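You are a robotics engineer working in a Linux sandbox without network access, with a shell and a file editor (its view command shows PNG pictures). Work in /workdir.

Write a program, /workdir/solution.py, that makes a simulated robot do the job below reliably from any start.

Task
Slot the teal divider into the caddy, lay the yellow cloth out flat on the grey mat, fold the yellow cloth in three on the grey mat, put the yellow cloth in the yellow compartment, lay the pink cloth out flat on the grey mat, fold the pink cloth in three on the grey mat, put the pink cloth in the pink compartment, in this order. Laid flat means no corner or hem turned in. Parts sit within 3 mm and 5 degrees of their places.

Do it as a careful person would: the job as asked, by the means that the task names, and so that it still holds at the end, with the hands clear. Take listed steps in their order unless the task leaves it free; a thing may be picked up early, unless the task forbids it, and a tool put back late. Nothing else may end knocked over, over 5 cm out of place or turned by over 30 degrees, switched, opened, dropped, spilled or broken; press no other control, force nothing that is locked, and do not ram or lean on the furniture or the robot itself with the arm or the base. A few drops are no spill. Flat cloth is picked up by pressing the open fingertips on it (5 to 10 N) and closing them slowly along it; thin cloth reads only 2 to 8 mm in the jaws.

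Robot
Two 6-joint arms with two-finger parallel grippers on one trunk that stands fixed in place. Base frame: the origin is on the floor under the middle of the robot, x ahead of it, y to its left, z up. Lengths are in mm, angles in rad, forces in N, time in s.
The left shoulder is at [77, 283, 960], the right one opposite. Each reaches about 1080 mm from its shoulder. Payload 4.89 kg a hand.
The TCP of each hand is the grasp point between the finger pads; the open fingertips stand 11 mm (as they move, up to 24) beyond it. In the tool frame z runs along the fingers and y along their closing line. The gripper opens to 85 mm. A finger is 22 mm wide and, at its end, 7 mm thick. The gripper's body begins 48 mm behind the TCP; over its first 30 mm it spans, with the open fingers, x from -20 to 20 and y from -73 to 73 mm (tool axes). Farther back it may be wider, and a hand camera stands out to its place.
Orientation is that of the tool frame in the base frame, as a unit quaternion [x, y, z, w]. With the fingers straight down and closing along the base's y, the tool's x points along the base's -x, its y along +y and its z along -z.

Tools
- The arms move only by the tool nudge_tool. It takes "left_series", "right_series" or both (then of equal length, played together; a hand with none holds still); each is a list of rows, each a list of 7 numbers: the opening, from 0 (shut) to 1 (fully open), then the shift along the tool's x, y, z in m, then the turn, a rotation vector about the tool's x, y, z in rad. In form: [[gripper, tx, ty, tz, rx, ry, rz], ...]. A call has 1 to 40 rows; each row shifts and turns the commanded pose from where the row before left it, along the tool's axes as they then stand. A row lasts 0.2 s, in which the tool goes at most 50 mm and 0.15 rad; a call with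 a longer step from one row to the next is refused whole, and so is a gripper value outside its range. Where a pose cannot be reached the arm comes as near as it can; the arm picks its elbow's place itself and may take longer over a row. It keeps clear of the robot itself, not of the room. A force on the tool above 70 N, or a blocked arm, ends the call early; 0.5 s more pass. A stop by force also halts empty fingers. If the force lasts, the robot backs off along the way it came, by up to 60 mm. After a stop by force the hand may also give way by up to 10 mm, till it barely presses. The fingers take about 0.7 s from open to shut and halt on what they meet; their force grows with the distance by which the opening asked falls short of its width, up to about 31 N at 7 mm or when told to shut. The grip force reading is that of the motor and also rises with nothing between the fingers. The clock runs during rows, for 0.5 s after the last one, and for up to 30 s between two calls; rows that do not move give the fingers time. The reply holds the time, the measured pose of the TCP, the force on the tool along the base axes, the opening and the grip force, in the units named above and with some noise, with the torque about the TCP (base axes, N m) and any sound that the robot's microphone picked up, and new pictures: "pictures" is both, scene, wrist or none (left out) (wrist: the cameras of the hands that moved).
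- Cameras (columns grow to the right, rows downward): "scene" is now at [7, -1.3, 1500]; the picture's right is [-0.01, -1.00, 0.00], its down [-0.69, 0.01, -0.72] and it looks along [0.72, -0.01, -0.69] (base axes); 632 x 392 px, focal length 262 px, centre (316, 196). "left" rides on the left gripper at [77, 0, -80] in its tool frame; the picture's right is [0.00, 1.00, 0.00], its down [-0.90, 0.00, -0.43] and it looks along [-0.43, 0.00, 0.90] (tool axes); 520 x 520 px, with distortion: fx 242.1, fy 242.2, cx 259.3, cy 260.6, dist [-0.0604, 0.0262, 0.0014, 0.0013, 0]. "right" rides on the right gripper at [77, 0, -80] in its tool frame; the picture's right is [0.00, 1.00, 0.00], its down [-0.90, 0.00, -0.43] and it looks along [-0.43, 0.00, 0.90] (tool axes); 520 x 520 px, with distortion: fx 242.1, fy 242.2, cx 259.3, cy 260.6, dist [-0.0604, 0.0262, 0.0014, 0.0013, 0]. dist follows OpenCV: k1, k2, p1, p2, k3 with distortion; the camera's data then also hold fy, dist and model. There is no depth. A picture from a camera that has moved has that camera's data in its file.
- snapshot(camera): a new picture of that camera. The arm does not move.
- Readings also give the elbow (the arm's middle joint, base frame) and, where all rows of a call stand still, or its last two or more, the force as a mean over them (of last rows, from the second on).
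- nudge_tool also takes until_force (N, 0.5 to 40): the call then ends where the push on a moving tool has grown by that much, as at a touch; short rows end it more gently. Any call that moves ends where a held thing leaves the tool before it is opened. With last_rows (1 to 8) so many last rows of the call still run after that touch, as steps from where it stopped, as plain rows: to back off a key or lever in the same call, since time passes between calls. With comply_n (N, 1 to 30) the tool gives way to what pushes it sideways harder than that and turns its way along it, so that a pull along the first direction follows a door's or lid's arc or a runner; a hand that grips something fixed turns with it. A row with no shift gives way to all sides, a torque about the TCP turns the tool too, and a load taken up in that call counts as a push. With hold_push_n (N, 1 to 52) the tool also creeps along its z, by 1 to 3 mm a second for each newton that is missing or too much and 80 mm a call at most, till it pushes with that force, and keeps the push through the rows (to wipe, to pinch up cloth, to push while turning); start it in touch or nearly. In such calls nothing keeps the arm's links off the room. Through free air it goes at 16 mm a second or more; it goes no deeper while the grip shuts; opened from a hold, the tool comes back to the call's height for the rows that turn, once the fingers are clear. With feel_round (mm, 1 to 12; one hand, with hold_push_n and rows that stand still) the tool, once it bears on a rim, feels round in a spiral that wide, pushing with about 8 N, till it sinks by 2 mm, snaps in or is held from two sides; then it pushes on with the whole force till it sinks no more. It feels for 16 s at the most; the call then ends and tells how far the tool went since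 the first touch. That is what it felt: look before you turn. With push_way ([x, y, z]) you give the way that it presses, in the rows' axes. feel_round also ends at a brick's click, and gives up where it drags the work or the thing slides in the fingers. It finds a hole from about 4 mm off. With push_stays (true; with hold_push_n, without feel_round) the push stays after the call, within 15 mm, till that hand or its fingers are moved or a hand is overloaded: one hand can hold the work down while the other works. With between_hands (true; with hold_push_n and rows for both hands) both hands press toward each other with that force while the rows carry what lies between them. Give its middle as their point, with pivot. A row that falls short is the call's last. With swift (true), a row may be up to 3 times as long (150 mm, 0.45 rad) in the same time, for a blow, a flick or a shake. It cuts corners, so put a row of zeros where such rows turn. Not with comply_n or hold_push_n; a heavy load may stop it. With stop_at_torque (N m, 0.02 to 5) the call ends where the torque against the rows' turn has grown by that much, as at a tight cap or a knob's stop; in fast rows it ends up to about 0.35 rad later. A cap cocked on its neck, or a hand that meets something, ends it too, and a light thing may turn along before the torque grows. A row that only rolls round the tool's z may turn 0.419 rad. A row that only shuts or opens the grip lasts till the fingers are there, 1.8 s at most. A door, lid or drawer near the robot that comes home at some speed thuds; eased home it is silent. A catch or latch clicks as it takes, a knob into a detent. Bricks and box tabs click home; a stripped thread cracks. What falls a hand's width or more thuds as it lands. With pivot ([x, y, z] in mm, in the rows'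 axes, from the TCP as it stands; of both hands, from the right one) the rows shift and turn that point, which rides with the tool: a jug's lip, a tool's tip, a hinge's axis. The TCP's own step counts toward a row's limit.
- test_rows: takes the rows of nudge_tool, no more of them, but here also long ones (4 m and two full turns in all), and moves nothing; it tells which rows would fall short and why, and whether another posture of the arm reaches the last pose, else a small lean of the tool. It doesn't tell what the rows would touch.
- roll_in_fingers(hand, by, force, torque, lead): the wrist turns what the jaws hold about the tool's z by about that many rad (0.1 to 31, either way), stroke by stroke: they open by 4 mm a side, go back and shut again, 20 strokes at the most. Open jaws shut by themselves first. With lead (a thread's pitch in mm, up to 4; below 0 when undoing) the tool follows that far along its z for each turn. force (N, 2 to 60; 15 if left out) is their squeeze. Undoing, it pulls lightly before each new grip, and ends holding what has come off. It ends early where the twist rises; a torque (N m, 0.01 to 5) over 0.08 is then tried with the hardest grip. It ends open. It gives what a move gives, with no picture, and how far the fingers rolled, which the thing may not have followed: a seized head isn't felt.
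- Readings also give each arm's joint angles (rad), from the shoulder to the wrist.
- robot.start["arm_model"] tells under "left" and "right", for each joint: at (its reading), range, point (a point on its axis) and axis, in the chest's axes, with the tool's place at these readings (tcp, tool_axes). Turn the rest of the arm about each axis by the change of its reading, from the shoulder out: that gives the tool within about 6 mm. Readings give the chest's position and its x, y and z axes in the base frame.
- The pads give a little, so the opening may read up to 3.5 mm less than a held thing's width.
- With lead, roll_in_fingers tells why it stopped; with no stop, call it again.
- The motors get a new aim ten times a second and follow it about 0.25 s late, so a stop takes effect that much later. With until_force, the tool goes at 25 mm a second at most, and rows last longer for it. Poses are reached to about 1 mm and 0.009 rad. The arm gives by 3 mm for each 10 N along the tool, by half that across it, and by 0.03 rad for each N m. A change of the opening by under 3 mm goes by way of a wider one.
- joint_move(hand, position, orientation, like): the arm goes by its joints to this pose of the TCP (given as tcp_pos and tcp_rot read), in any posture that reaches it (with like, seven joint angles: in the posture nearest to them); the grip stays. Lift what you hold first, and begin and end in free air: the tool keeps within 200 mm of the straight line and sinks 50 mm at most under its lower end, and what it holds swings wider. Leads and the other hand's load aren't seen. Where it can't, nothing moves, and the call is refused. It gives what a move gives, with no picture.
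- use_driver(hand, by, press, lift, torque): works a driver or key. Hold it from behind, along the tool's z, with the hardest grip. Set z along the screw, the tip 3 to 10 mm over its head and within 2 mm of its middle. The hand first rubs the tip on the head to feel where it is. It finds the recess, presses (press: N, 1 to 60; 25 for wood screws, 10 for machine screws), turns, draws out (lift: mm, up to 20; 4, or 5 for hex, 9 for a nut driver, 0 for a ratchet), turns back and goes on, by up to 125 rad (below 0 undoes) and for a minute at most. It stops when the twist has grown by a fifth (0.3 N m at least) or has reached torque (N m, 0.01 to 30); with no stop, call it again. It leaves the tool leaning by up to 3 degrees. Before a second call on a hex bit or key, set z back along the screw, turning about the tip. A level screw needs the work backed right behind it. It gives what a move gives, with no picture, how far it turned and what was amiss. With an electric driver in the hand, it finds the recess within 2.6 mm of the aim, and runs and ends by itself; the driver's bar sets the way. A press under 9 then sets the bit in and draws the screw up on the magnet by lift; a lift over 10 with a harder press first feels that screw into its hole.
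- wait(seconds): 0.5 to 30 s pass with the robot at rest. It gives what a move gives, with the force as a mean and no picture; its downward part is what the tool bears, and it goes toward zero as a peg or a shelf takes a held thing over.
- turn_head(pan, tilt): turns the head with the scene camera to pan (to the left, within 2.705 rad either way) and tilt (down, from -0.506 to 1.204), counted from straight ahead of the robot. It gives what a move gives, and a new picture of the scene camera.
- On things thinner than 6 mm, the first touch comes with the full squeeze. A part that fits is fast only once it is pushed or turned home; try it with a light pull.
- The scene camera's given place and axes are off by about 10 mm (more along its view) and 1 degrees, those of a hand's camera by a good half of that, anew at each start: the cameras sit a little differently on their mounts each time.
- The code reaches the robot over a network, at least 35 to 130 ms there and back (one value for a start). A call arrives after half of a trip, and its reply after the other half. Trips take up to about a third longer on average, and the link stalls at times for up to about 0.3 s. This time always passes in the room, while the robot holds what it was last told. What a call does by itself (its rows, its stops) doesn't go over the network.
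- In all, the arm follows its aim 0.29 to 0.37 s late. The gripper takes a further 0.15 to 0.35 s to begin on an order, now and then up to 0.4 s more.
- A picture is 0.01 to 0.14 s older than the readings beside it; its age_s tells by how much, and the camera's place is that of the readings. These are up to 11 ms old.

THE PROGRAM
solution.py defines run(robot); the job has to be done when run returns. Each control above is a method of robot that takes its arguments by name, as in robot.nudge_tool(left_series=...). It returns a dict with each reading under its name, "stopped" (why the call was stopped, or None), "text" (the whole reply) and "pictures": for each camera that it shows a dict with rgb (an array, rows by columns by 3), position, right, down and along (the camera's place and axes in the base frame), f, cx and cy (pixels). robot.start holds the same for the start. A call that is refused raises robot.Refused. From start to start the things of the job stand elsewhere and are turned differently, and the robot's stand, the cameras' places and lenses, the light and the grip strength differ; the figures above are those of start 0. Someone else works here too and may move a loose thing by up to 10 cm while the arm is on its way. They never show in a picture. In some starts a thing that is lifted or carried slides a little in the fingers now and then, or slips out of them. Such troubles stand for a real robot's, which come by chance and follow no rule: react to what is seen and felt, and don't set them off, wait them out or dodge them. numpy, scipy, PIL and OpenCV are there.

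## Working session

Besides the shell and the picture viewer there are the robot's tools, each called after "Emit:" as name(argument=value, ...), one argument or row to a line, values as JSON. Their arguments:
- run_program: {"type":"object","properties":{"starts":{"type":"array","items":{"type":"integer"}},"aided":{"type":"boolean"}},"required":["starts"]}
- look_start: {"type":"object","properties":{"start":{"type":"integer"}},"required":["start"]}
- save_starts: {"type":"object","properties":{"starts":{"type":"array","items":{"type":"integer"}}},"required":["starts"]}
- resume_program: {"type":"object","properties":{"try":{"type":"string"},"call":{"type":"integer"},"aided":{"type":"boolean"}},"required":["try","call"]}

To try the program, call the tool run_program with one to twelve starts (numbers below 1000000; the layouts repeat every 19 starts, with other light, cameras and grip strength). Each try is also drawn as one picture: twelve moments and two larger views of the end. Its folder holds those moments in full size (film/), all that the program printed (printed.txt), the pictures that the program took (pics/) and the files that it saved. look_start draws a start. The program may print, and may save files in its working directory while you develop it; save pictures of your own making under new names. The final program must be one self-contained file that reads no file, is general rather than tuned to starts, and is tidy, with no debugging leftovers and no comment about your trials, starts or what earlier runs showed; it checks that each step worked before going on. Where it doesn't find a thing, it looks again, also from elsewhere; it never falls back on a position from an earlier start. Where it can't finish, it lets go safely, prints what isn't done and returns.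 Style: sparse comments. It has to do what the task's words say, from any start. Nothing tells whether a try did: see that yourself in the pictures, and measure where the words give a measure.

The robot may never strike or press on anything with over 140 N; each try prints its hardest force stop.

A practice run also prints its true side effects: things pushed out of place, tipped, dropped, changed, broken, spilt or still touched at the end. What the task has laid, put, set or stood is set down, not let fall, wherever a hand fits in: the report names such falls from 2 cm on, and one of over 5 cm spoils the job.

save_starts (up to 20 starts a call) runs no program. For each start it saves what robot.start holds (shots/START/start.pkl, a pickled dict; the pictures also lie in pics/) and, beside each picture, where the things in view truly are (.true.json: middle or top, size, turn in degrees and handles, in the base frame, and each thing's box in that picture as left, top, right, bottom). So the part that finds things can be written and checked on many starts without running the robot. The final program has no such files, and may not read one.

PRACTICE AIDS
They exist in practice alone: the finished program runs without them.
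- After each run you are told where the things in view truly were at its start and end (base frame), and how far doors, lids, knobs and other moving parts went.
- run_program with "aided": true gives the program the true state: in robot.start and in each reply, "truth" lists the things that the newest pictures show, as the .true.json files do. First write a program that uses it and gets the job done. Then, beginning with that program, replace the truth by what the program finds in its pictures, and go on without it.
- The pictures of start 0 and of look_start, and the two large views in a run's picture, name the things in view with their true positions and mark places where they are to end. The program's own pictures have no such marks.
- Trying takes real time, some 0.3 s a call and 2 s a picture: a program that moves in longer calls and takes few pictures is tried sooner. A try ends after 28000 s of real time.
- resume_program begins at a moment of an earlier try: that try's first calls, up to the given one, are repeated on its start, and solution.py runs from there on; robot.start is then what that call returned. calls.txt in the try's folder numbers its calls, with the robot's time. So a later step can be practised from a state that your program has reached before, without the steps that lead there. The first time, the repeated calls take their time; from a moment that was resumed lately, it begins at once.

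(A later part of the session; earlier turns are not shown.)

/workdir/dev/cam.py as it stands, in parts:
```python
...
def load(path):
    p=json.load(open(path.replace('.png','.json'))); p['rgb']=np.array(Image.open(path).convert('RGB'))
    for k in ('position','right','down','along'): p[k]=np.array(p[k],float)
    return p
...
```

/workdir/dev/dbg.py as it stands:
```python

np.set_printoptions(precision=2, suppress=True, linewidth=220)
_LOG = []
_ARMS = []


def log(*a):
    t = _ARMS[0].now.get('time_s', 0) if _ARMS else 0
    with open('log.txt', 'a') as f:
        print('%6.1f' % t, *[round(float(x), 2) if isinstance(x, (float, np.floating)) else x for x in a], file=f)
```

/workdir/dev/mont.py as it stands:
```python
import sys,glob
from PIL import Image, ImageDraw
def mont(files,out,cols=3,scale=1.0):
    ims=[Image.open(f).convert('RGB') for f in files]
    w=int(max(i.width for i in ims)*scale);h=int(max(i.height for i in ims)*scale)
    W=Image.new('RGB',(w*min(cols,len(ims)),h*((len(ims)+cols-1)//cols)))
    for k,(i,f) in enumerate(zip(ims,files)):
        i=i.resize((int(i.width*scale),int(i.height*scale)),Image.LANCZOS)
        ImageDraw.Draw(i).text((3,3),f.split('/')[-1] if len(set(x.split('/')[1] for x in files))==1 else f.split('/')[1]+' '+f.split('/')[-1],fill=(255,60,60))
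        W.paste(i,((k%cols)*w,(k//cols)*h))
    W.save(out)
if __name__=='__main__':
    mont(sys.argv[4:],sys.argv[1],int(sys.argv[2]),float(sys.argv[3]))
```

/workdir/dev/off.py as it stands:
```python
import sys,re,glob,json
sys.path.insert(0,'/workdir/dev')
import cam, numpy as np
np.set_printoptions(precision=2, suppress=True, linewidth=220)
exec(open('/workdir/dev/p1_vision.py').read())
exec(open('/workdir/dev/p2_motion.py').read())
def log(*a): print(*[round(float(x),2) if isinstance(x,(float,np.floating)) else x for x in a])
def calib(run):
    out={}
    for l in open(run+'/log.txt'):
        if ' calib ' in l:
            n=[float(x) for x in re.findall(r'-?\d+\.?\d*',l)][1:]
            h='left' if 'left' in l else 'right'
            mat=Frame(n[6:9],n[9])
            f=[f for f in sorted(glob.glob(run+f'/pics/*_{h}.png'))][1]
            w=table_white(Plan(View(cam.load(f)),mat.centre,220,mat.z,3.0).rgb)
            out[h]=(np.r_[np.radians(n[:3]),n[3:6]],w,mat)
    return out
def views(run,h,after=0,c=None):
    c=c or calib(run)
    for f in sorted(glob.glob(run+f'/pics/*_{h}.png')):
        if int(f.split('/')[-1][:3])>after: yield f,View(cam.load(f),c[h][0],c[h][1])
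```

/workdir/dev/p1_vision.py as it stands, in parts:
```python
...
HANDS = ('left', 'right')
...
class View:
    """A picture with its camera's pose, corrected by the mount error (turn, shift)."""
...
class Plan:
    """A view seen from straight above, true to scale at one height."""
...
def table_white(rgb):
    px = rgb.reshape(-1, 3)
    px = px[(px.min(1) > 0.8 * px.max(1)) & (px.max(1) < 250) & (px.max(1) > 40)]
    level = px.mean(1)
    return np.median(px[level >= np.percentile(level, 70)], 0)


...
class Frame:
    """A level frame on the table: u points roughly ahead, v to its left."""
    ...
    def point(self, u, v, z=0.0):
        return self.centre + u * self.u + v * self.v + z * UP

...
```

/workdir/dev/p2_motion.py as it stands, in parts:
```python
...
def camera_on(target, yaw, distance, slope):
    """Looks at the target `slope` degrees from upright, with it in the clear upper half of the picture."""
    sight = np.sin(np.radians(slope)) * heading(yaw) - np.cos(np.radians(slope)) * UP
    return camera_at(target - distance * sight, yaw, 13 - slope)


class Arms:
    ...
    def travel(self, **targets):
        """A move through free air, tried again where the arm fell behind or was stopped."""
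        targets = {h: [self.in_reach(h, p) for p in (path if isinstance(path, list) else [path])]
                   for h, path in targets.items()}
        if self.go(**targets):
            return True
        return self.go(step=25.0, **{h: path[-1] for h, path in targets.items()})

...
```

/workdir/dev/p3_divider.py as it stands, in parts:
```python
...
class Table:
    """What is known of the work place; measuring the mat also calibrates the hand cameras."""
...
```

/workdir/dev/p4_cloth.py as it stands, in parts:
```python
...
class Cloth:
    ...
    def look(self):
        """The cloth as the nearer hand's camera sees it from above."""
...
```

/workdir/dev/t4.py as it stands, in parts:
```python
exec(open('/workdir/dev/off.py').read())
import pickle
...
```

```bash
cd /workdir; for s in 0 4 7 12; do echo == $s; grep -v -e calib -e stopped -e fit_ runs/012_start$s/log.txt | sed 's/array//g' | cut -c1-170 | head -22; done
```

```text
== 0
  44.4 sheet yellow [709.78 302.22 750.51] 6.3 [191.61 188.07] 171.38 [  0.8    0.83 173.28   0.96   0.93 185.56]
  44.4 take left [775.01 403.3  750.51] 0 -82.57 [0. 0. 0.]
  44.4 take right [799.01 219.3  750.51] 0 82.43 [ 2.11 15.86  0.  ]
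  52.7 pressed [(([-0.49,  0.24, 20.29]), ([0.02, 0.2 , 0.12])), (([ 0.42, -8.65, 34.15]), ([-0.45, -1.65,  5.2 ]))]
  58.6 pinched [31.6, 0.1]
  64.8 sheet yellow [708.56 304.36 750.51] 5.51 [194.13 187.  ] 171.64 [  0.8    0.85 174.04   0.97   0.92 184.84]
  64.8 take left [769.78 403.22 750.51] 0 -81.91 [0. 0. 0.]
  64.8 take right [795.78 220.22 750.51] 0 83.09 [ 1.93 15.88  0.  ]
  74.0 pressed [(([ 1.15,  0.45, 20.59]), ([-0.06,  0.12, -0.07])), (([ 2.62, -7.58, 33.57]), ([-0.3 , -1.85,  5.5 ]))]
  78.6 pinched [32.0, 0.0]
  84.0 sheet yellow [706.64 306.27 750.51] 5.16 [194.75 186.52] 171.47 [  0.8    0.85 174.93   0.96   0.96 184.14]
== 4
  43.4 sheet yellow [560.88 256.71 751.19] 1.4 [192.24 187.12] 171.16 [  0.82   0.85 173.29   0.95   0.91 184.53]
  43.4 take left [631.01 351.29 751.19] 0 -85.65 [0. 0. 0.]
  43.4 take right [645.01 167.29 751.19] 0 94.35 [0. 0. 0.]
  52.3 pressed [(([-0.31,  0.61,  1.71]), ([-0.39,  0.2 ,  4.51])), (([0.66, 0.06, 2.01]), ([-0.36, -0.42,  4.22]))]
  62.6 pinched [2.1, 2.4]
  71.8 span 187.88 [([ 0.1,  0. , -0.4]), ([0.6, 0.6, 0.4])]
  77.8 laid [(([697.23,  17.9 , 745.  ]), ([-0.11, -1.72,  0.83])), (([ 696.1, -171.4,  750. ]), ([-0.39,  0.7 ,  2.65]))]
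  86.2 sheet yellow [603.15 -92.11 742.19] -0.81 [236.5  260.58] 238.21 [  0.96   0.98 255.07   0.73   0.79 234.48]
  86.2 take left [499.55  38.1  742.19] 0 -91.35 [0. 0. 0.]
  86.2 take right [ 493.55 -216.9   742.19] 0 88.65 [0. 0. 0.]
  94.6 pressed [(([-0.11,  0.81,  0.21]), ([-0.79,  0.93,  4.46])), (([ 0.76, -0.51,  0.01]), ([-0.33, -0.4 ,  3.45]))]
 104.5 pinched [2.0, 2.4]
 111.2 span 230.44 [([ 0.5, -1.7,  0.1]), ([ 0.3,  1.1, -0.6])]
 117.1 laid [(([515.87,  39.7 , 752.2 ]), ([ 0.43, -0.63,  3.46])), (([ 515.1 , -189.73,  751.6 ]), ([0.26, 1.57, 2.54]))]
 125.4 sheet yellow [614.76 -76.2  742.19] -0.26 [235.61 264.65] 241.4 [  0.95   0.94 261.02   0.92   0.95 250.13]
== 7
  40.5 sheet yellow [750.19 306.39 750.38] -19.03 [191.44 186.88] 170.67 [  0.79   0.83 172.66   0.94   0.94 184.1 ]
  40.5 take left [850.02 370.27 750.38] 0 -107.06 [0. 0. 0.]
  40.5 take right [796.02 194.27 750.38] 0 72.94 [ 4.11 13.38  0.  ]
  50.2 pressed [(([ 1.22, -1.47,  2.72]), ([-0.91,  0.07,  4.68])), (([ 3.33, -0.8 ,  5.39]), ([ 0.27, -0.45,  4.69]))]
  61.4 pinched [2.7, 2.5]
  71.5 span 186.18 [([-0.2, -1.1,  0.4]), ([-0.2,  1.6, -0.6])]
  77.4 laid [(([798.1,  68.2, 747.7]), ([ 0.24, -1.25,  2.21])), (([ 799.53, -118.57,  751.7 ]), ([-2.49,  1.29,  3.64]))]
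  85.6 sheet yellow [703.92 -37.73 741.38] 1.77 [234.19 252.5 ] 224.73 [  0.98   0.95 239.08   0.84   0.86 223.11]
  85.6 take left [608.77  74.92 741.38] 0 -91.44 [0. 0. 0.]
  85.6 take right [ 602.77 -164.08  741.38] 0 88.56 [0. 0. 0.]
  94.3 pressed [(([1.06, 0.26, 2.82]), ([0.77, 0.04, 1.63])), (([ 3.31, -0.59,  1.12]), ([-0.81, -0.55,  4.83]))]
 101.2 pinched [0.4, 2.1]
 107.7 sheet yellow [703.14 -38.98 741.38] 1.19 [229.64 255.64] 223.13 [  0.94   0.91 237.84   0.84   0.85 226.06]
== 12
  43.6 sheet yellow [691.62 378.15 750.08] -2.25 [191.64 185.88] 170.57 [  0.77   0.84 171.07   0.96   0.93 184.02]
  43.6 take left [770.3  467.58 750.08] 0 -90.93 [0. 0. 0.]
  43.6 take right [767.3  283.58 750.08] 0 74.07 [ 6.04 21.15  0.  ]
  51.4 pressed [(([ 0.32, -0.13, 19.12]), ([ 0.22,  0.11, -0.14])), (([ -2.59, -11.56,  34.06]), ([-0.95, -1.4 ,  5.36]))]
  55.9 pinched [31.9, 0.0]
  61.7 sheet yellow [690.27 378.48 750.08] -1.18 [191.23 185.23] 170.29 [  0.79   0.84 172.01   0.96   0.93 183.  ]
  61.7 take left [765.62 468.15 750.08] 0 -90.0 [0. 0. 0.]
  61.7 take right [765.62 285.15 750.08] 0 75.0 [ 5.69 21.25  0.  ]
  70.3 pressed [(([-0.09, -1.06, 27.22]), ([0.34, 0.11, 0.1 ])), (([ -3.85, -14.52,  36.45]), ([-0.56, -1.5 ,  5.47]))]
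  76.3 pinched [0.8, 0.0]
  82.1 sheet yellow [707.77 378.48 750.08] 0.0 [188. 187.] 171.9 [  0.79   0.85 169.07   0.95   0.9  185.17]
```

```bash
cd /workdir && cat > dev/sheets.py <<'EOF'
# plan views of the last N hand pictures around a point
exec(open('/workdir/dev/off.py').read())
def plan_img(v,c,z,half=190,res=0.8):
    p=Plan(v,np.array(c,float),half,z,res)
    return np.clip(p.rgb*215,0,255).astype(np.uint8).transpose(1,0,2)[::-1,::-1].copy()
def grid(ims,cols,out='v/a.png'):
    h=max(i.shape[0] for i in ims); w=max(i.shape[1] for i in ims)
    W=np.zeros((h*((len(ims)+cols-1)//cols),w*min(cols,len(ims)),3),np.uint8)
    for k,i in enumerate(ims): W[k//cols*h:k//cols*h+i.shape[0],k%cols*w:k%cols*w+i.shape[1]]=i
    cv2.imwrite(out,W[...,::-1])
def label(im,t): cv2.putText(im,t,(4,14),0,0.45,(255,0,0),1); return im
if __name__=='__main__':
    ims=[]
    for a in sys.argv[2:]:
        run,*rest=a.split(':'); run='runs/'+run; c=calib(run if len(rest)<2 else 'runs/'+rest[1])
        vs=[(f,v) for f,v in views(run,'right',22,c)]
        for f,v in vs[-int(rest[0]):]:
            ims.append(label(plan_img(v,c['right'][2].centre,c['right'][2].z+1),f[5:].replace('/pics','')))
    grid(ims,int(sys.argv[1]))
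EOF
python3 dev/sheets.py 3 012_start4:2 012_start7:2; cp v/a.png v/b.png; ls runs/012_start4/pics | grep png | tail -8;  ls runs/012_start12/pics | grep png | tail -5; python3 - <<'EOF'
exec(open('/workdir/dev/sheets.py').read().split("if __name__")[0])
import cv2
ims=[cv2.imread('v/b.png')[...,::-1][r*475:(r+1)*475,c*475:(c+1)*475] for r,c in ((0,0),(0,1),(0,2),(1,0))]
run='runs/012_start12'; f,v=next(views(run,'left',24)); ims.append(plan_img(v,(720,378),752))
f=sorted(glob.glob('runs/012_start4/pics/*scene.png'))[-1]; ims.append(cv2.resize(cv2.imread(f)[60:260,200:400,::-1],(475,475)))
grid(ims,3)
EOF
```

```text
028_scene.png
029_scene.png
030_scene.png
032_left.png
046_scene.png
055_right.png
068_scene.png
077_right.png
029_scene.png
030_scene.png
032_left.png
045_left.png
059_left.png
```

View /workdir/v/a.png

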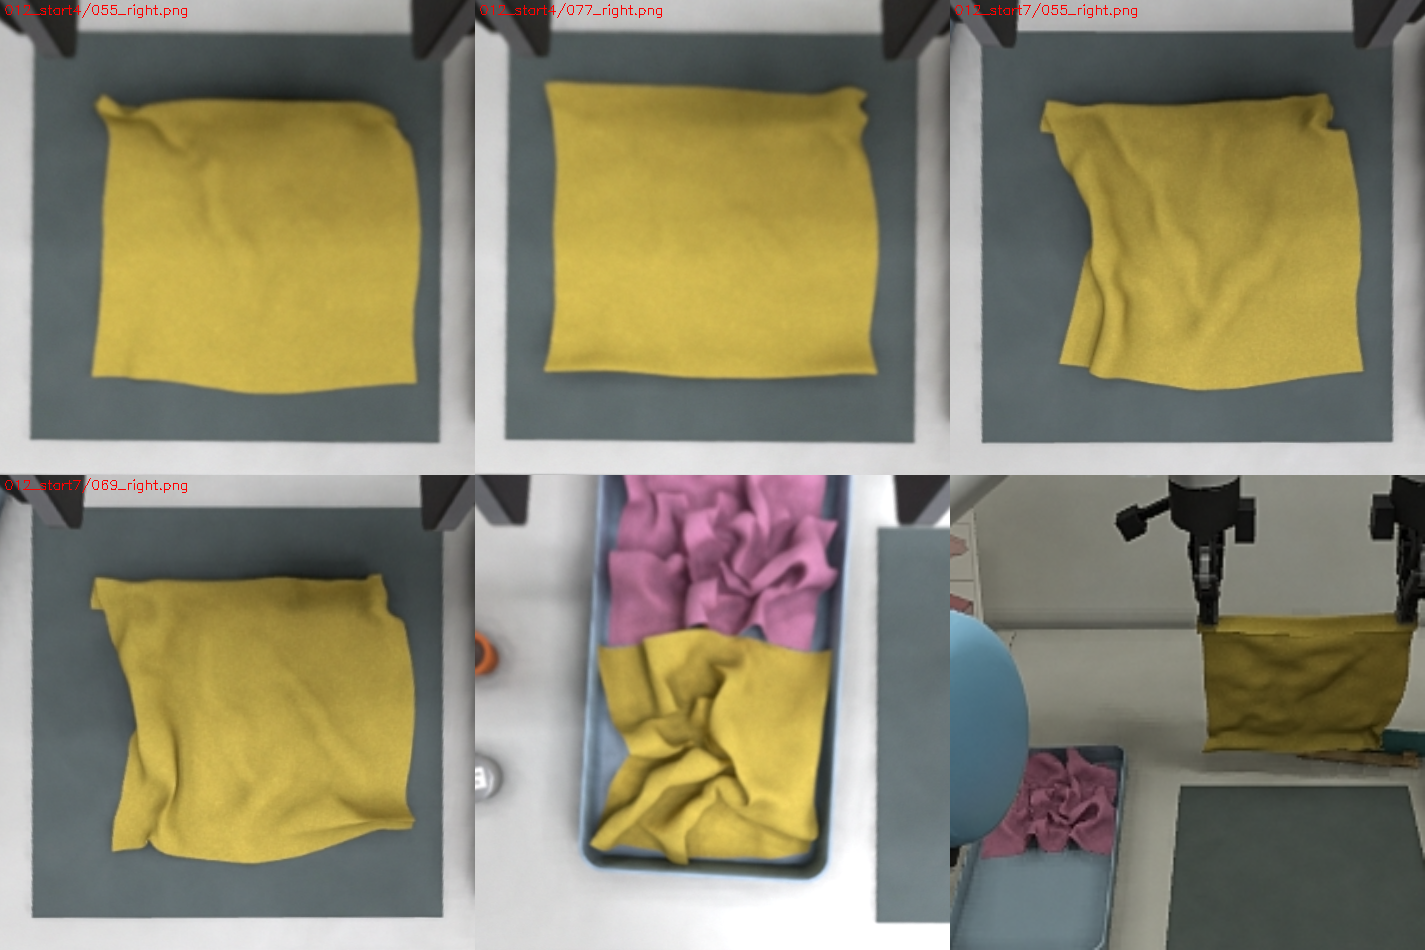

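```bash
cd /workdir && cat > dev/resume.py <<'EOF'
import sys,re
sys.argv=sys.argv
exec(open('/workdir/dev/off.py').read())
run='runs/'+sys.argv[1]; c=calib(run)
s='''

def restore(robot):
    arms = Arms(robot); _ARMS.append(arms)
    table = Table.__new__(Table); table.arms = arms; table.mats = {}
'''
for h in HANDS:
    m,w,mat=c[h]
    s+=f"    arms.mount['{h}'] = np.array({[round(float(x),5) for x in m]}); arms.white['{h}'] = np.array({[round(float(x),1) for x in w]}); table.mats['{h}'] = Frame({[round(float(x),2) for x in mat.centre]}, {mat.yaw})\n"
    s+=f"    log('calib', '{h}', np.degrees(arms.mount['{h}'][:3]), arms.mount['{h}'][3:], table.mats['{h}'].centre, table.mats['{h}'].yaw, 'W', arms.white['{h}'])\n"
s+='''    table.mat = table.mats['right']; table.caddy = Frame(table.mat.point(5, -325, 3), 0); table.yellow_side = 1
    return arms, table
'''
open('dev/restore.py','w').write(s)
EOF
python3 - <<'EOF'
p=open('/workdir/dev/off.py').read()
p=p.replace("""            f=[f for f in sorted(glob.glob(run+f'/pics/*_{h}.png'))][1]
            w=table_white(Plan(View(cam.load(f)),mat.centre,220,mat.z,3.0).rgb)
""","""            if ' W ' in l: w=np.array(n[10:13])
            else:
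                f=[f for f in sorted(glob.glob(run+f'/pics/*_{h}.png'))][1]
                w=table_white(Plan(View(cam.load(f)),mat.centre,220,mat.z,3.0).rgb)
""")
open('/workdir/dev/off.py','w').write(p)
EOF
cat > build.sh <<'EOF'
#!/bin/bash
cd /workdir; R=""; if [ -n "$2" ]; then python3 dev/resume.py $2; R=dev/restore.py; fi
cat dev/p1_vision.py dev/p2_motion.py dev/p3_divider.py dev/p4_cloth.py dev/dbg.py $R dev/$1.py > solution.py; python3 -m py_compile solution.py && wc -l solution.py; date
EOF
cat > dev/e8.py <<'EOF'

def run(robot):
    arms, table = restore(robot)
    mat = table.mat
    arms.travel(right=camera_on(mat.point(0, -40, 0), 90, 290, 62))
    r = robot.snapshot(camera='right')
    log([t for t in r['truth'] if 'yellow cloth' in t['name']])
    arms.travel(right=camera_on(mat.point(-40, 0, 0), 0, 270, 62))
    arms.look('right')
EOF
./build.sh e8 012_start4; tail -3 runs/012_start4/calls.txt
```

```text
1034 solution.py
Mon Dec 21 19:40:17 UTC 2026
59 122.3 s nudge_tool
60 125.4 s nudge_tool
61 125.5 s snapshot
```

Emit:
resume_program(
  try="012_start4",
  call=61,
  aided=true,
)

```text
start 4: the program ran to its end; ended at 130 s after 4 calls; force stops 0; side effects: none; picture: runs/013_start4/film.png
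truly, at the start (base frame, mm): caddy divider middle [845.0, -176.0, 768.0], turned -98.0 degrees; yellow cloth middle [555.0, 252.0, 756.0]; grey mat top [610.0, -75.0, 742.0], turned -90.0 degrees; yellow compartment top [615.0, -335.0, 745.0], turned -90.0 degrees; pink cloth middle [729.0, 261.0, 757.0]; pink compartment top [615.0, -465.0, 745.0], turned -90.0 degrees; wash tub middle [644.0, 258.0, 757.0], turned -88.0 degrees; ring cutter middle [665.0, 420.0, 750.0], turned -90.0 degrees; tin middle [565.0, 420.0, 749.0], turned -78.0 degrees; pink box right side middle [641.0, 518.0, 741.0], turned to 0.0 degrees (shut 90.0, open 0.0); pink box right back ear middle [743.0, 518.0, 741.0], turned to 0.0 degrees (shut 90.0, open 0.0); cloth caddy middle [615.0, -400.0, 760.0], turned -90.0 degrees; pink box right front ear middle [539.0, 518.0, 741.0], turned to -0.0 degrees (shut 90.0, open 0.0); pink box right lid wing middle [843.0, 529.0, 741.0], turned to 0.0 degrees (shut 90.0, open 0.0); divider rest middle [845.0, -176.0, 749.0], turned -98.0 degrees; pink box middle [641.0, 630.0, 741.0], turned -90.0 degrees
truly, at the end (base frame, mm): caddy divider middle [845.0, -176.0, 768.0], turned -98.0 degrees; yellow cloth middle [606.0, -85.0, 745.0]; grey mat top [610.0, -75.0, 742.0], turned -90.0 degrees; yellow compartment top [615.0, -335.0, 745.0], turned -90.0 degrees; pink cloth middle [727.0, 260.0, 757.0]; pink compartment top [615.0, -465.0, 745.0], turned -90.0 degrees; wash tub middle [644.0, 258.0, 757.0], turned -88.0 degrees; ring cutter middle [665.0, 420.0, 750.0], turned -90.0 degrees; tin middle [565.0, 420.0, 749.0], turned -78.0 degrees; pink box right side middle [641.0, 518.0, 741.0], turned to 0.0 degrees (shut 90.0, open 0.0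); pink box right front ear middle [539.0, 518.0, 741.0], turned to -0.0 degrees (shut 90.0, open 0.0); cloth caddy middle [615.0, -400.0, 760.0], turned -90.0 degrees; pink box right back ear middle [743.0, 518.0, 741.0], turned to 0.0 degrees (shut 90.0, open 0.0); divider rest middle [845.0, -176.0, 749.0], turned -98.0 degrees; pink box right lid wing middle [843.0, 529.0, 741.0], turned to 0.0 degrees (shut 90.0, open 0.0)
truly, parts that move: pink box right side turns from 90 (shut) to 0 (open) degrees: 0 at the start, 0 to 0 on the way, 0 at the end; pink box right back ear turns from 90 (shut) to 0 (open) degrees: 0 at the start, 0 to 0 on the way, 0 at the end; pink box right front ear turns from 90 (shut) to 0 (open) degrees: -0 at the start, -0 to -0 on the way, -0 at the end; pink box right lid wing turns from 90 (shut) to 0 (open) degrees: 0 at the start, 0 to 0 on the way, 0 at the end; pink box inner wall turns from 90 (shut) to 0 (open) degrees: -0 at the start, -0 to -0 on the way, -0 at the end; pink box wall top turns from 90 (shut) to 0 (open) degrees: -0 at the start, -0 to -0 on the way, -0 at the end; pink box front wall turns from 90 (shut) to 0 (open) degrees: -0 at the start, -0 to -0 on the way, -0 at the end
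```

```bash
cd /workdir; cat runs/013_start4/log.txt | tail -1; ls runs/013_start4/pics/*png; python3 dev/mont.py v/a.png 2 1.4 $(ls runs/013_start4/pics/*right.png | tail -2)
```

```text
 126.2 [{'name': 'yellow cloth', 'centre': [606.0, -85.0, 745.0], 'corners': [[728.0, -204.0, 750.0], [728.0, 52.0, 748.0], [506.0, 44.0, 759.0], [499.0, -211.0, 743.0]], 'top_z': 765.0}]
runs/013_start4/pics/078_right.png
runs/013_start4/pics/080_right.png
runs/013_start4/pics/083_right.png
```

View /workdir/v/a.png

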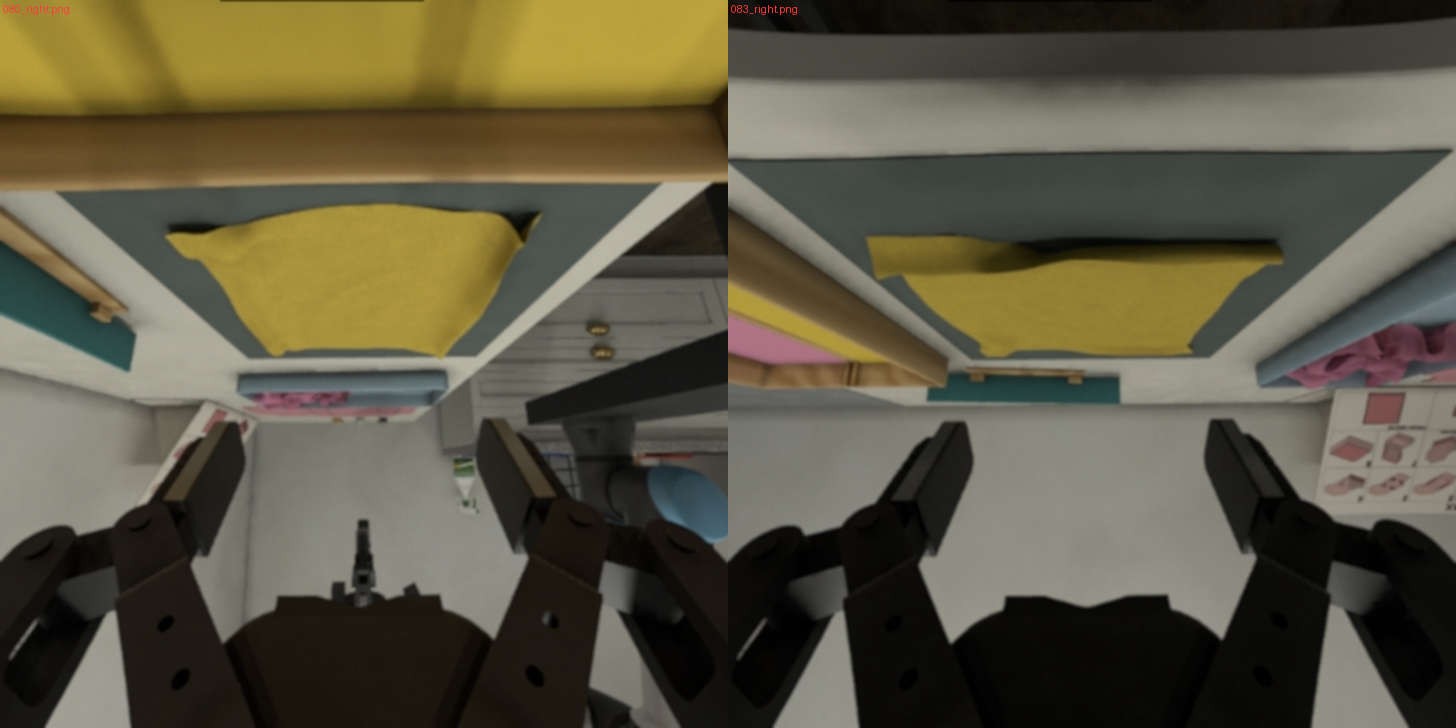

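```bash
cd /workdir && ls dev runs && cat build.sh && wc -l dev/*.py && cat dev/p1_vision.py
```

```text
dev:
base.py
cam.py
dbg.py
e1.py
e2.py
e3.py
e4.py
e5.py
e6.py
e7.py
e8.py
mont.py
off.py
p1_vision.py
p2_motion.py
p3_divider.py
p4_cloth.py
restore.py
resume.py
sheets.py
t2.py
t3.py
t4.py
t_board.py

runs:
002_start1
003_start1
004_start1
005_start0
005_start1
005_start12
005_start7
006_start1
007_start0
007_start1
007_start12
007_start2
008_start0
008_start1
008_start12
008_start2
008_start3
008_start4
008_start5
008_start6
009_start0
009_start12
009_start2
009_start4
009_start6
010_start0
010_start12
010_start2
010_start4
010_start6
011_start0
011_start2
011_start4
011_start6
012_start0
012_start12
012_start4
012_start7
013_start4
#!/bin/bash
cd /workdir; R=""; if [ -n "$2" ]; then python3 dev/resume.py $2; R=dev/restore.py; fi
cat dev/p1_vision.py dev/p2_motion.py dev/p3_divider.py dev/p4_cloth.py dev/dbg.py $R dev/$1.py > solution.py; python3 -m py_compile solution.py && wc -l solution.py; date
   89 dev/base.py
   31 dev/cam.py
   10 dev/dbg.py
   16 dev/e1.py
   29 dev/e2.py
   16 dev/e3.py
   27 dev/e4.py
   21 dev/e5.py
   12 dev/e6.py
    9 dev/e7.py
    9 dev/e8.py
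   13 dev/mont.py
   24 dev/off.py
  368 dev/p1_vision.py
  184 dev/p2_motion.py
  288 dev/p3_divider.py
  164 dev/p4_cloth.py
   11 dev/restore.py
   18 dev/resume.py
   19 dev/sheets.py
   13 dev/t2.py
   15 dev/t3.py
   16 dev/t4.py
   22 dev/t_board.py
 1424 total
"""Slots the divider into the caddy, then lays out, folds and stores the two cloths."""
import cv2
import numpy as np
from scipy import ndimage
from scipy.optimize import least_squares
from scipy.spatial.transform import Rotation as Rot

HANDS = ('left', 'right')
UP = np.array([0.0, 0.0, 1.0])
TABLE_GUESS = 740.0
MAT_SIDE = 328.0
CLOTH = 260.0
BOARD = np.array([298.0, 5.0, 45.0])


class Failed(Exception):
    pass


class Slipped(Exception):
    pass


def unit(v):
    return np.asarray(v, float) / np.linalg.norm(v)


def heading(deg):
    return np.array([np.cos(np.radians(deg)), np.sin(np.radians(deg)), 0.0])


def bearing(v):
    return float(np.degrees(np.arctan2(v[1], v[0])))


def wrap(deg, period=360.0):
    return (deg + period / 2) % period - period / 2


def at(p, z):
    return np.array([p[0], p[1], z], float)


def left_of(v):
    return np.array([-v[1], v[0], 0.0])


# ---------------------------------------------------------------- pictures

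class View:
    """A picture with its camera's pose, corrected by the mount error (turn, shift)."""

    def __init__(self, pic, mount=(0,) * 6, white=(1, 1, 1)):
        self.rgb = np.asarray(pic['rgb'], np.float32) / np.asarray(white, np.float32)
        self.given = Rot.from_matrix(np.array([pic['right'], pic['down'], pic['along']], float).T)
        self.given_pos = np.array(pic['position'], float)
        self.K = np.array([[pic['f'], 0, pic['cx']], [0, pic.get('fy', pic['f']), pic['cy']], [0, 0, 1.0]])
        self.dist = np.array(pic['dist'], float) if pic.get('dist') is not None else np.zeros(5)
        self.remount(mount)

    def remount(self, mount):
        mount = np.array(mount, float)
        self.R = (self.given * Rot.from_rotvec(mount[:3])).as_matrix()
        self.pos = self.given_pos + self.given.apply(mount[3:])

    def project(self, pts):
        c = (np.asarray(pts, float) - self.pos) @ self.R
        z = np.maximum(c[..., 2], 1e-3)
        x, y = np.clip(c[..., 0] / z, -3, 3), np.clip(c[..., 1] / z, -3, 3)
        k1, k2, p1, p2, k3 = self.dist
        r2 = x * x + y * y
        s = 1 + r2 * (k1 + r2 * (k2 + r2 * k3))
        u = x * s + 2 * p1 * x * y + p2 * (r2 + 2 * x * x)
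        v = y * s + p1 * (r2 + 2 * y * y) + 2 * p2 * x * y
        return np.stack([self.K[0, 0] * u + self.K[0, 2], self.K[1, 1] * v + self.K[1, 2]], -1)

    def rays(self, pts):
        return (np.asarray(pts, float) - self.pos) @ self.R

    def hit(self, rays, z):
        d = rays @ self.R.T
        return self.pos + d * ((z - self.pos[2]) / d[:, 2:])

    def sample(self, pts):
        uv = self.project(pts).astype(np.float32)
        return cv2.remap(self.rgb, uv[..., 0], uv[..., 1], cv2.INTER_LINEAR)


class Plan:
    """A view seen from straight above, true to scale at one height."""

    def __init__(self, view, centre, half, z, res=1.0):
        self.origin, self.res, self.z = np.asarray(centre[:2], float) - half, res, z
        n = (2 * np.broadcast_to(half, 2) / res).astype(int)
        self.grid = self.world(np.stack(np.meshgrid(np.arange(n[0]), np.arange(n[1])), -1))
        self.rgb = view.sample(self.grid)

    def world(self, px):
        xy = self.origin + np.asarray(px, float) * self.res
        return np.concatenate([xy, np.full(xy.shape[:-1] + (1,), self.z)], -1)

    def rectangle(self, mask):
        """Centre, long side, short side and bearing of the long side."""
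        c, (a, b), deg = cv2.minAreaRect(cv2.findNonZero(mask.astype(np.uint8)))
        if a < b:
            a, b, deg = b, a, deg + 90
        return self.world(c), (a + 1) * self.res, (b + 1) * self.res, wrap(deg, 180)


def tones(rgb):
    """Log red/green, log blue/green and brightness, relative to the table's white."""
    r, g, b = np.moveaxis(rgb + 0.012, -1, 0)
    return np.log(r / g), np.log(b / g), rgb.max(-1)


def coloured(rgb, name):
    red, blue, level = tones(rgb)
    if name == 'yellow':
        return (blue < -0.45) & (red < 0.1 - 0.18 * blue) & (red > -0.1) & (level > 0.12)
    if name == 'pink':
        return (red > 0.24) & (blue > 0.08) & (blue < red) & (level > 0.12)
    if name == 'teal':
        return (red < -0.3) & (abs(blue) < 0.21) & (level > 0.12)
    if name == 'mat':
        return (abs(red + 0.13) < 0.09) & (abs(blue - 0.02) < 0.08) & (level > 0.2) & (level < 0.68)
    raise ValueError(name)


def closed(mask, size):
    return cv2.morphologyEx(mask.astype(np.uint8), cv2.MORPH_CLOSE, np.ones(np.broadcast_to(size, 2), np.uint8)) > 0


def blobs(mask, min_area, opening=3):
    mask = cv2.morphologyEx(mask.astype(np.uint8), cv2.MORPH_OPEN, np.ones((opening, opening), np.uint8))
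    n, labels, stats, _ = cv2.connectedComponentsWithStats(mask)
    order = sorted(range(1, n), key=lambda i: -stats[i, cv2.CC_STAT_AREA])
    return [labels == i for i in order if stats[i, cv2.CC_STAT_AREA] >= min_area]


def table_white(rgb):
    px = rgb.reshape(-1, 3)
    px = px[(px.min(1) > 0.8 * px.max(1)) & (px.max(1) < 250) & (px.max(1) > 40)]
    level = px.mean(1)
    return np.median(px[level >= np.percentile(level, 70)], 0)


def edge_points(view, a, b, outward, reach, feature, inside, outside, count=60):
    """Points of the edge near the line a-b, where `feature` falls most steeply outward."""
    s = np.arange(-reach - 4, reach + 4.01, 0.25)
    base = np.linspace(a, b, count)
    rgb = view.sample(base[:, None] + s[None, :, None] * outward)
    fall = -ndimage.gaussian_filter1d(feature(rgb), 2.5, axis=1, order=1)
    fall[:, :16] = fall[:, -16:] = 0
    is_in, is_out = inside(rgb), outside(rgb)
    found = []
    for i, k in enumerate(fall.argmax(1)):
        if 16 < k < len(s) - 17 and is_in[i, k - 14] and is_out[i, k + 14]:
            w = np.maximum(fall[i, k - 10:k + 11] - 0.35 * fall[i, k], 0)
            found.append(base[i] + outward * (w @ s[k - 10:k + 11]) / w.sum())
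    return np.array(found).reshape(-1, 3)


class Frame:
    """A level frame on the table: u points roughly ahead, v to its left."""

    def __init__(self, centre, yaw):
        self.centre, self.yaw = np.array(centre, float), float(yaw)
        self.u = heading(yaw)
        self.v = left_of(self.u)
        self.z = self.centre[2]

    def point(self, u, v, z=0.0):
        return self.centre + u * self.u + v * self.v + z * UP

    def local(self, p):
        d = np.asarray(p, float) - self.centre
        return np.stack([d @ self.u, d @ self.v], -1)


def rough_mat(view):
    plan = Plan(view, (750, 0), np.array([450, 600]), TABLE_GUESS, 3.0)
    rgb = cv2.blur(plan.rgb, (3, 3)) / table_white(plan.rgb)
    best = None
    for blob in blobs(coloured(rgb, 'mat'), 0.5 * (MAT_SIDE / 3) ** 2, 7):
        centre, long, short, yaw = plan.rectangle(blob)
        miss = abs(long - MAT_SIDE) + abs(short - MAT_SIDE)
        if miss < 80 and (best is None or miss < best[0]):
            best = miss, Frame(centre, wrap(yaw, 90))


def mat_edges(view, mat, reach):
    def bare(rgb):
        red, blue, level = tones(rgb)
        return (level > 0.5) & (abs(red) < 0.12) & (abs(blue) < 0.12)

    edges = []
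    for k in range(4):
        out = heading(mat.yaw + 90 * k)
        mid, run = mat.centre + out * MAT_SIDE / 2, left_of(out) * (MAT_SIDE / 2 - 20)
        edges.append(view.rays(edge_points(view, mid - run, mid + run, out, reach,
                                           lambda rgb: -rgb[..., 1], lambda rgb: coloured(rgb, 'mat'), bare)))
    return edges


def fit_mount(views, mat):
    """The camera's mount error and the mat's pose from the mat's edges in several views."""
    x = np.r_[np.zeros(6), mat.centre, mat.yaw, MAT_SIDE]
    start = x.copy()
    spread = np.r_[[0.02] * 3, [8.0] * 3, [50.0] * 4, 4.0]
    for reach in (30, 12, 5):
        edges = [mat_edges(v, Frame(x[6:9], x[9]), reach) for v in views]

        def misfit(x):
            r = [(x - start) / spread]
            for view, sides in zip(views, edges):
                view.remount(x[:6])
                for k, rays in enumerate(sides):
                    r.append(((view.hit(rays, x[8]) - x[6:9]) @ heading(x[9] + 90 * k) - x[10] / 2) / 0.4)
            return np.concatenate(r)

        fit = least_squares(misfit, x, loss='soft_l1', x_scale=np.r_[[0.005] * 3, [1.0] * 6, 0.3, 1.0])
        x = fit.x
        r = misfit(x)[len(x):] * 0.4
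    good = len(r) > 100 * len(views) and np.median(abs(r)) < 0.6
    return (x[:6], Frame(x[6:9], x[9])) if good else None


def rough_caddy(view, near):
    """The caddy's frame at its floor and the side (+1 left, -1 right) of the yellow compartment."""
    plan = Plan(view, near, np.array([400, 650]), near[2] + 3, 2.5)
    floors = {}
    for name in ('yellow', 'pink'):
        found = [plan.rectangle(b) for b in blobs(closed(coloured(plan.rgb, name), 13), 2000, 5)]
        floors[name] = [r for r in found if 200 < r[1] < 340 and 70 < r[2] < 145]
    for y in floors['yellow']:
        for p in floors['pink']:
            if 100 < np.linalg.norm(y[0] - p[0]) < 165 and abs(wrap(y[3] - p[3], 180)) < 12:
                frame = Frame((y[0] + p[0]) / 2, y[3] + wrap(p[3] - y[3], 180) / 2)
                return frame, np.sign((y[0] - p[0]) @ frame.v)
    return None


def floor_edges(view, caddy, name, side, reach):
    """Points of a compartment floor's inner edge, near end and far end."""
    channel = 1 if name == 'yellow' else 2
    tests = (lambda rgb: rgb[..., channel], lambda rgb: coloured(rgb, name), lambda rgb: rgb.max(-1) > 0.1)
    inner = edge_points(view, caddy.point(-125, 7 * side), caddy.point(125, 7 * side), -side * caddy.v, reach, *tests)
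    return [inner] + [edge_points(view, caddy.point(150 * end, 20 * side), caddy.point(150 * end, 100 * side),
                                  end * caddy.u, reach, *tests, 20) for end in (-1, 1)]


def fit_caddy(view, caddy, yellow_side, least_ends=1):
    """Refines the caddy's frame on the inner edges and the ends of its two coloured floors."""
    for reach in (10, 3):
        lines = [(pts, axis, sign) for name, side in (('yellow', yellow_side), ('pink', -yellow_side))
                 for pts, axis, sign in zip(floor_edges(view, caddy, name, side, reach), (1, 0, 0), (side, -1, 1))
                 if len(pts) >= 8]
        long_edges = sum(axis for _, axis, _ in lines)
        if long_edges < 2 or len(lines) - long_edges < least_ends:
            return None

        def misfit(x):
            frame = Frame(at(x, caddy.z), x[2])
            return np.concatenate([[0.3 * (x[3] - 149), 0.01 * caddy.local(frame.centre)[0]]]
                                  + [frame.local(pts)[:, axis] * sign - x[3 + axis] for pts, axis, sign in lines])

        fit = least_squares(misfit, np.r_[caddy.centre[:2], caddy.yaw, 149, 8], loss='cauchy', f_scale=0.4)
        caddy = Frame(at(fit.x, caddy.z), fit.x[2])
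    log('  fit_caddy', fit.x, np.median(abs(fit.fun)), [len(l[0]) for l in lines])
    return caddy if np.median(abs(fit.fun)) < 0.5 and abs(fit.x[3] - 149) < 6 and abs(fit.x[4] - 8.5) < 2 else None


def rough_board(view, near, z, radius):
    plan = Plan(view, near, radius, z, 1.5)
    for blob in blobs(closed(coloured(plan.rgb, 'teal'), 25), 300, 2):
        centre, long, short, yaw = plan.rectangle(blob)
        if 220 < long < 380 and short < 0.4 * long:
            return Frame(centre, yaw)
    return None


def board_ends(view, centre, along, up):
    """The ends of the board's middle line, taken to lie in the plane given by a point and two axes."""
    s, t = np.meshgrid(np.arange(-260.0, 260), np.arange(-70.0, 70))
    rgb = view.sample(centre + s[..., None] * along + t[..., None] * up)
    for blob in blobs(closed(coloured(rgb, 'teal'), (3, 81)), 6000, 7):
        (s0, t0), (long, short), deg = cv2.minAreaRect(np.c_[s[blob], t[blob]].astype(np.float32))
        if long < short:
            long, short, deg = short, long, deg + 90
        if abs(long - BOARD[0]) < 30 and short < 85:
            break
    else:
        return None
    cos, sin, _ = heading(wrap(deg, 180))
    centre, along, up = centre + s0 * along + t0 * up, cos * along + sin * up, cos * up - sin * along
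    colour = np.median(rgb[blob], 0)
    tests = (lambda px: -np.linalg.norm(px - colour, axis=-1), lambda px: px[..., 1] > 0.1, lambda px: tones(px)[0] > -0.35)
    ends, rims = [], []
    for sign in (-1, 1):
        end, rim = centre + sign * along * long / 2, centre + sign * up * short / 2
        ends.append((edge_points(view, end - 12 * up, end + 12 * up, sign * along, 8, *tests, 12) - centre) @ along)
        rims.append([(edge_points(view, rim + k * 100 * along, rim + k * 136 * along, sign * up, 10, *tests, 12) - centre) @ up
                     for k in (-1, 1)])
    if min(map(len, ends + rims[0] + rims[1])) < 4:
        return None
    s = np.array([np.median(e) for e in ends])
    t = np.array([(np.median(low) + np.median(high)) / 2 for low, high in zip(*rims)])
    t = t.mean() + (t[1] - t[0]) * s / 236
    return centre + s[:, None] * along + t[:, None] * up


def standing_board(view, board):
    """Refines the frame of the upright board, seen from its side."""
    for _ in range(2):
        ends = board_ends(view, board.centre, board.u, UP)
        if ends is None:
            return None
        a, b = view.hit(view.rays(ends), board.z)
        board = Frame((a + b) / 2, bearing(b - a))
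    log('  standing', board.centre, board.yaw, np.linalg.norm(b - a))
    return board if abs(np.linalg.norm(b - a) - BOARD[0]) < 12 else None


class Sheet:
    """A cloth's outline seen from above, in the frame of its bounding rectangle."""

    def __init__(self, plan, mask):
        self.plan, self.mask = plan, ndimage.binary_fill_holes(mask)
        centre, long, short, yaw = plan.rectangle(self.mask)
        self.frame = Frame(centre, wrap(yaw, 90))
        self.size = np.array([long, short] if abs(yaw) < 45 else [short, long])
        self.area = self.mask.sum() * plan.res ** 2
        contours, _ = cv2.findContours(self.mask.astype(np.uint8), cv2.RETR_EXTERNAL, cv2.CHAIN_APPROX_NONE)
        self.outline = plan.world(max(contours, key=len)[:, 0])

    def covers(self, pts):
        px = (np.asarray(pts)[..., :2] - self.plan.origin) / self.plan.res
        return ndimage.map_coordinates(self.mask.astype(np.float32), [px[..., 1], px[..., 0]], order=1)

    def corner(self, end, side):
        return self.outline[np.argmax(self.frame.local(self.outline) @ [end, side])]

    def squareness(self, end, side):
        """How well the outline at this corner matches a right angle: 1 for a true, flat corner."""
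        s, t = np.meshgrid(np.arange(-12, 45.0), np.arange(-12, 45.0))
        inside, best = (s > -1) & (t > -1), 0
        for turn in range(-24, 25, 4):
            u = heading(self.frame.yaw + turn)
            seen = self.covers(self.corner(end, side) - s[..., None] * end * u - t[..., None] * side * left_of(u))
            best = max(best, 1 - abs(seen - inside).sum() / inside.sum())
        return best

    def edge_length(self, end):
        return np.linalg.norm(self.corner(end, 1) - self.corner(end, -1))


def find_sheet(view, name, near, half, z, caddy=None, res=1.0):
    """The largest patch of the cloth's colour near a place, leaving out the caddy."""
    plan = Plan(view, near, half, z, res)
    mask = coloured(cv2.blur(plan.rgb, (2, 2)) if res > 1 else plan.rgb, name)
    if caddy is not None:
        mask &= ~(abs(caddy.local(plan.grid)) < [160, 135]).all(-1)
    for blob in blobs(closed(mask, 3), 60 ** 2 / res ** 2):
        sheet = Sheet(plan, blob)
        if sheet.size.max() < 1.5 * CLOTH:
            return sheet
    return None
```

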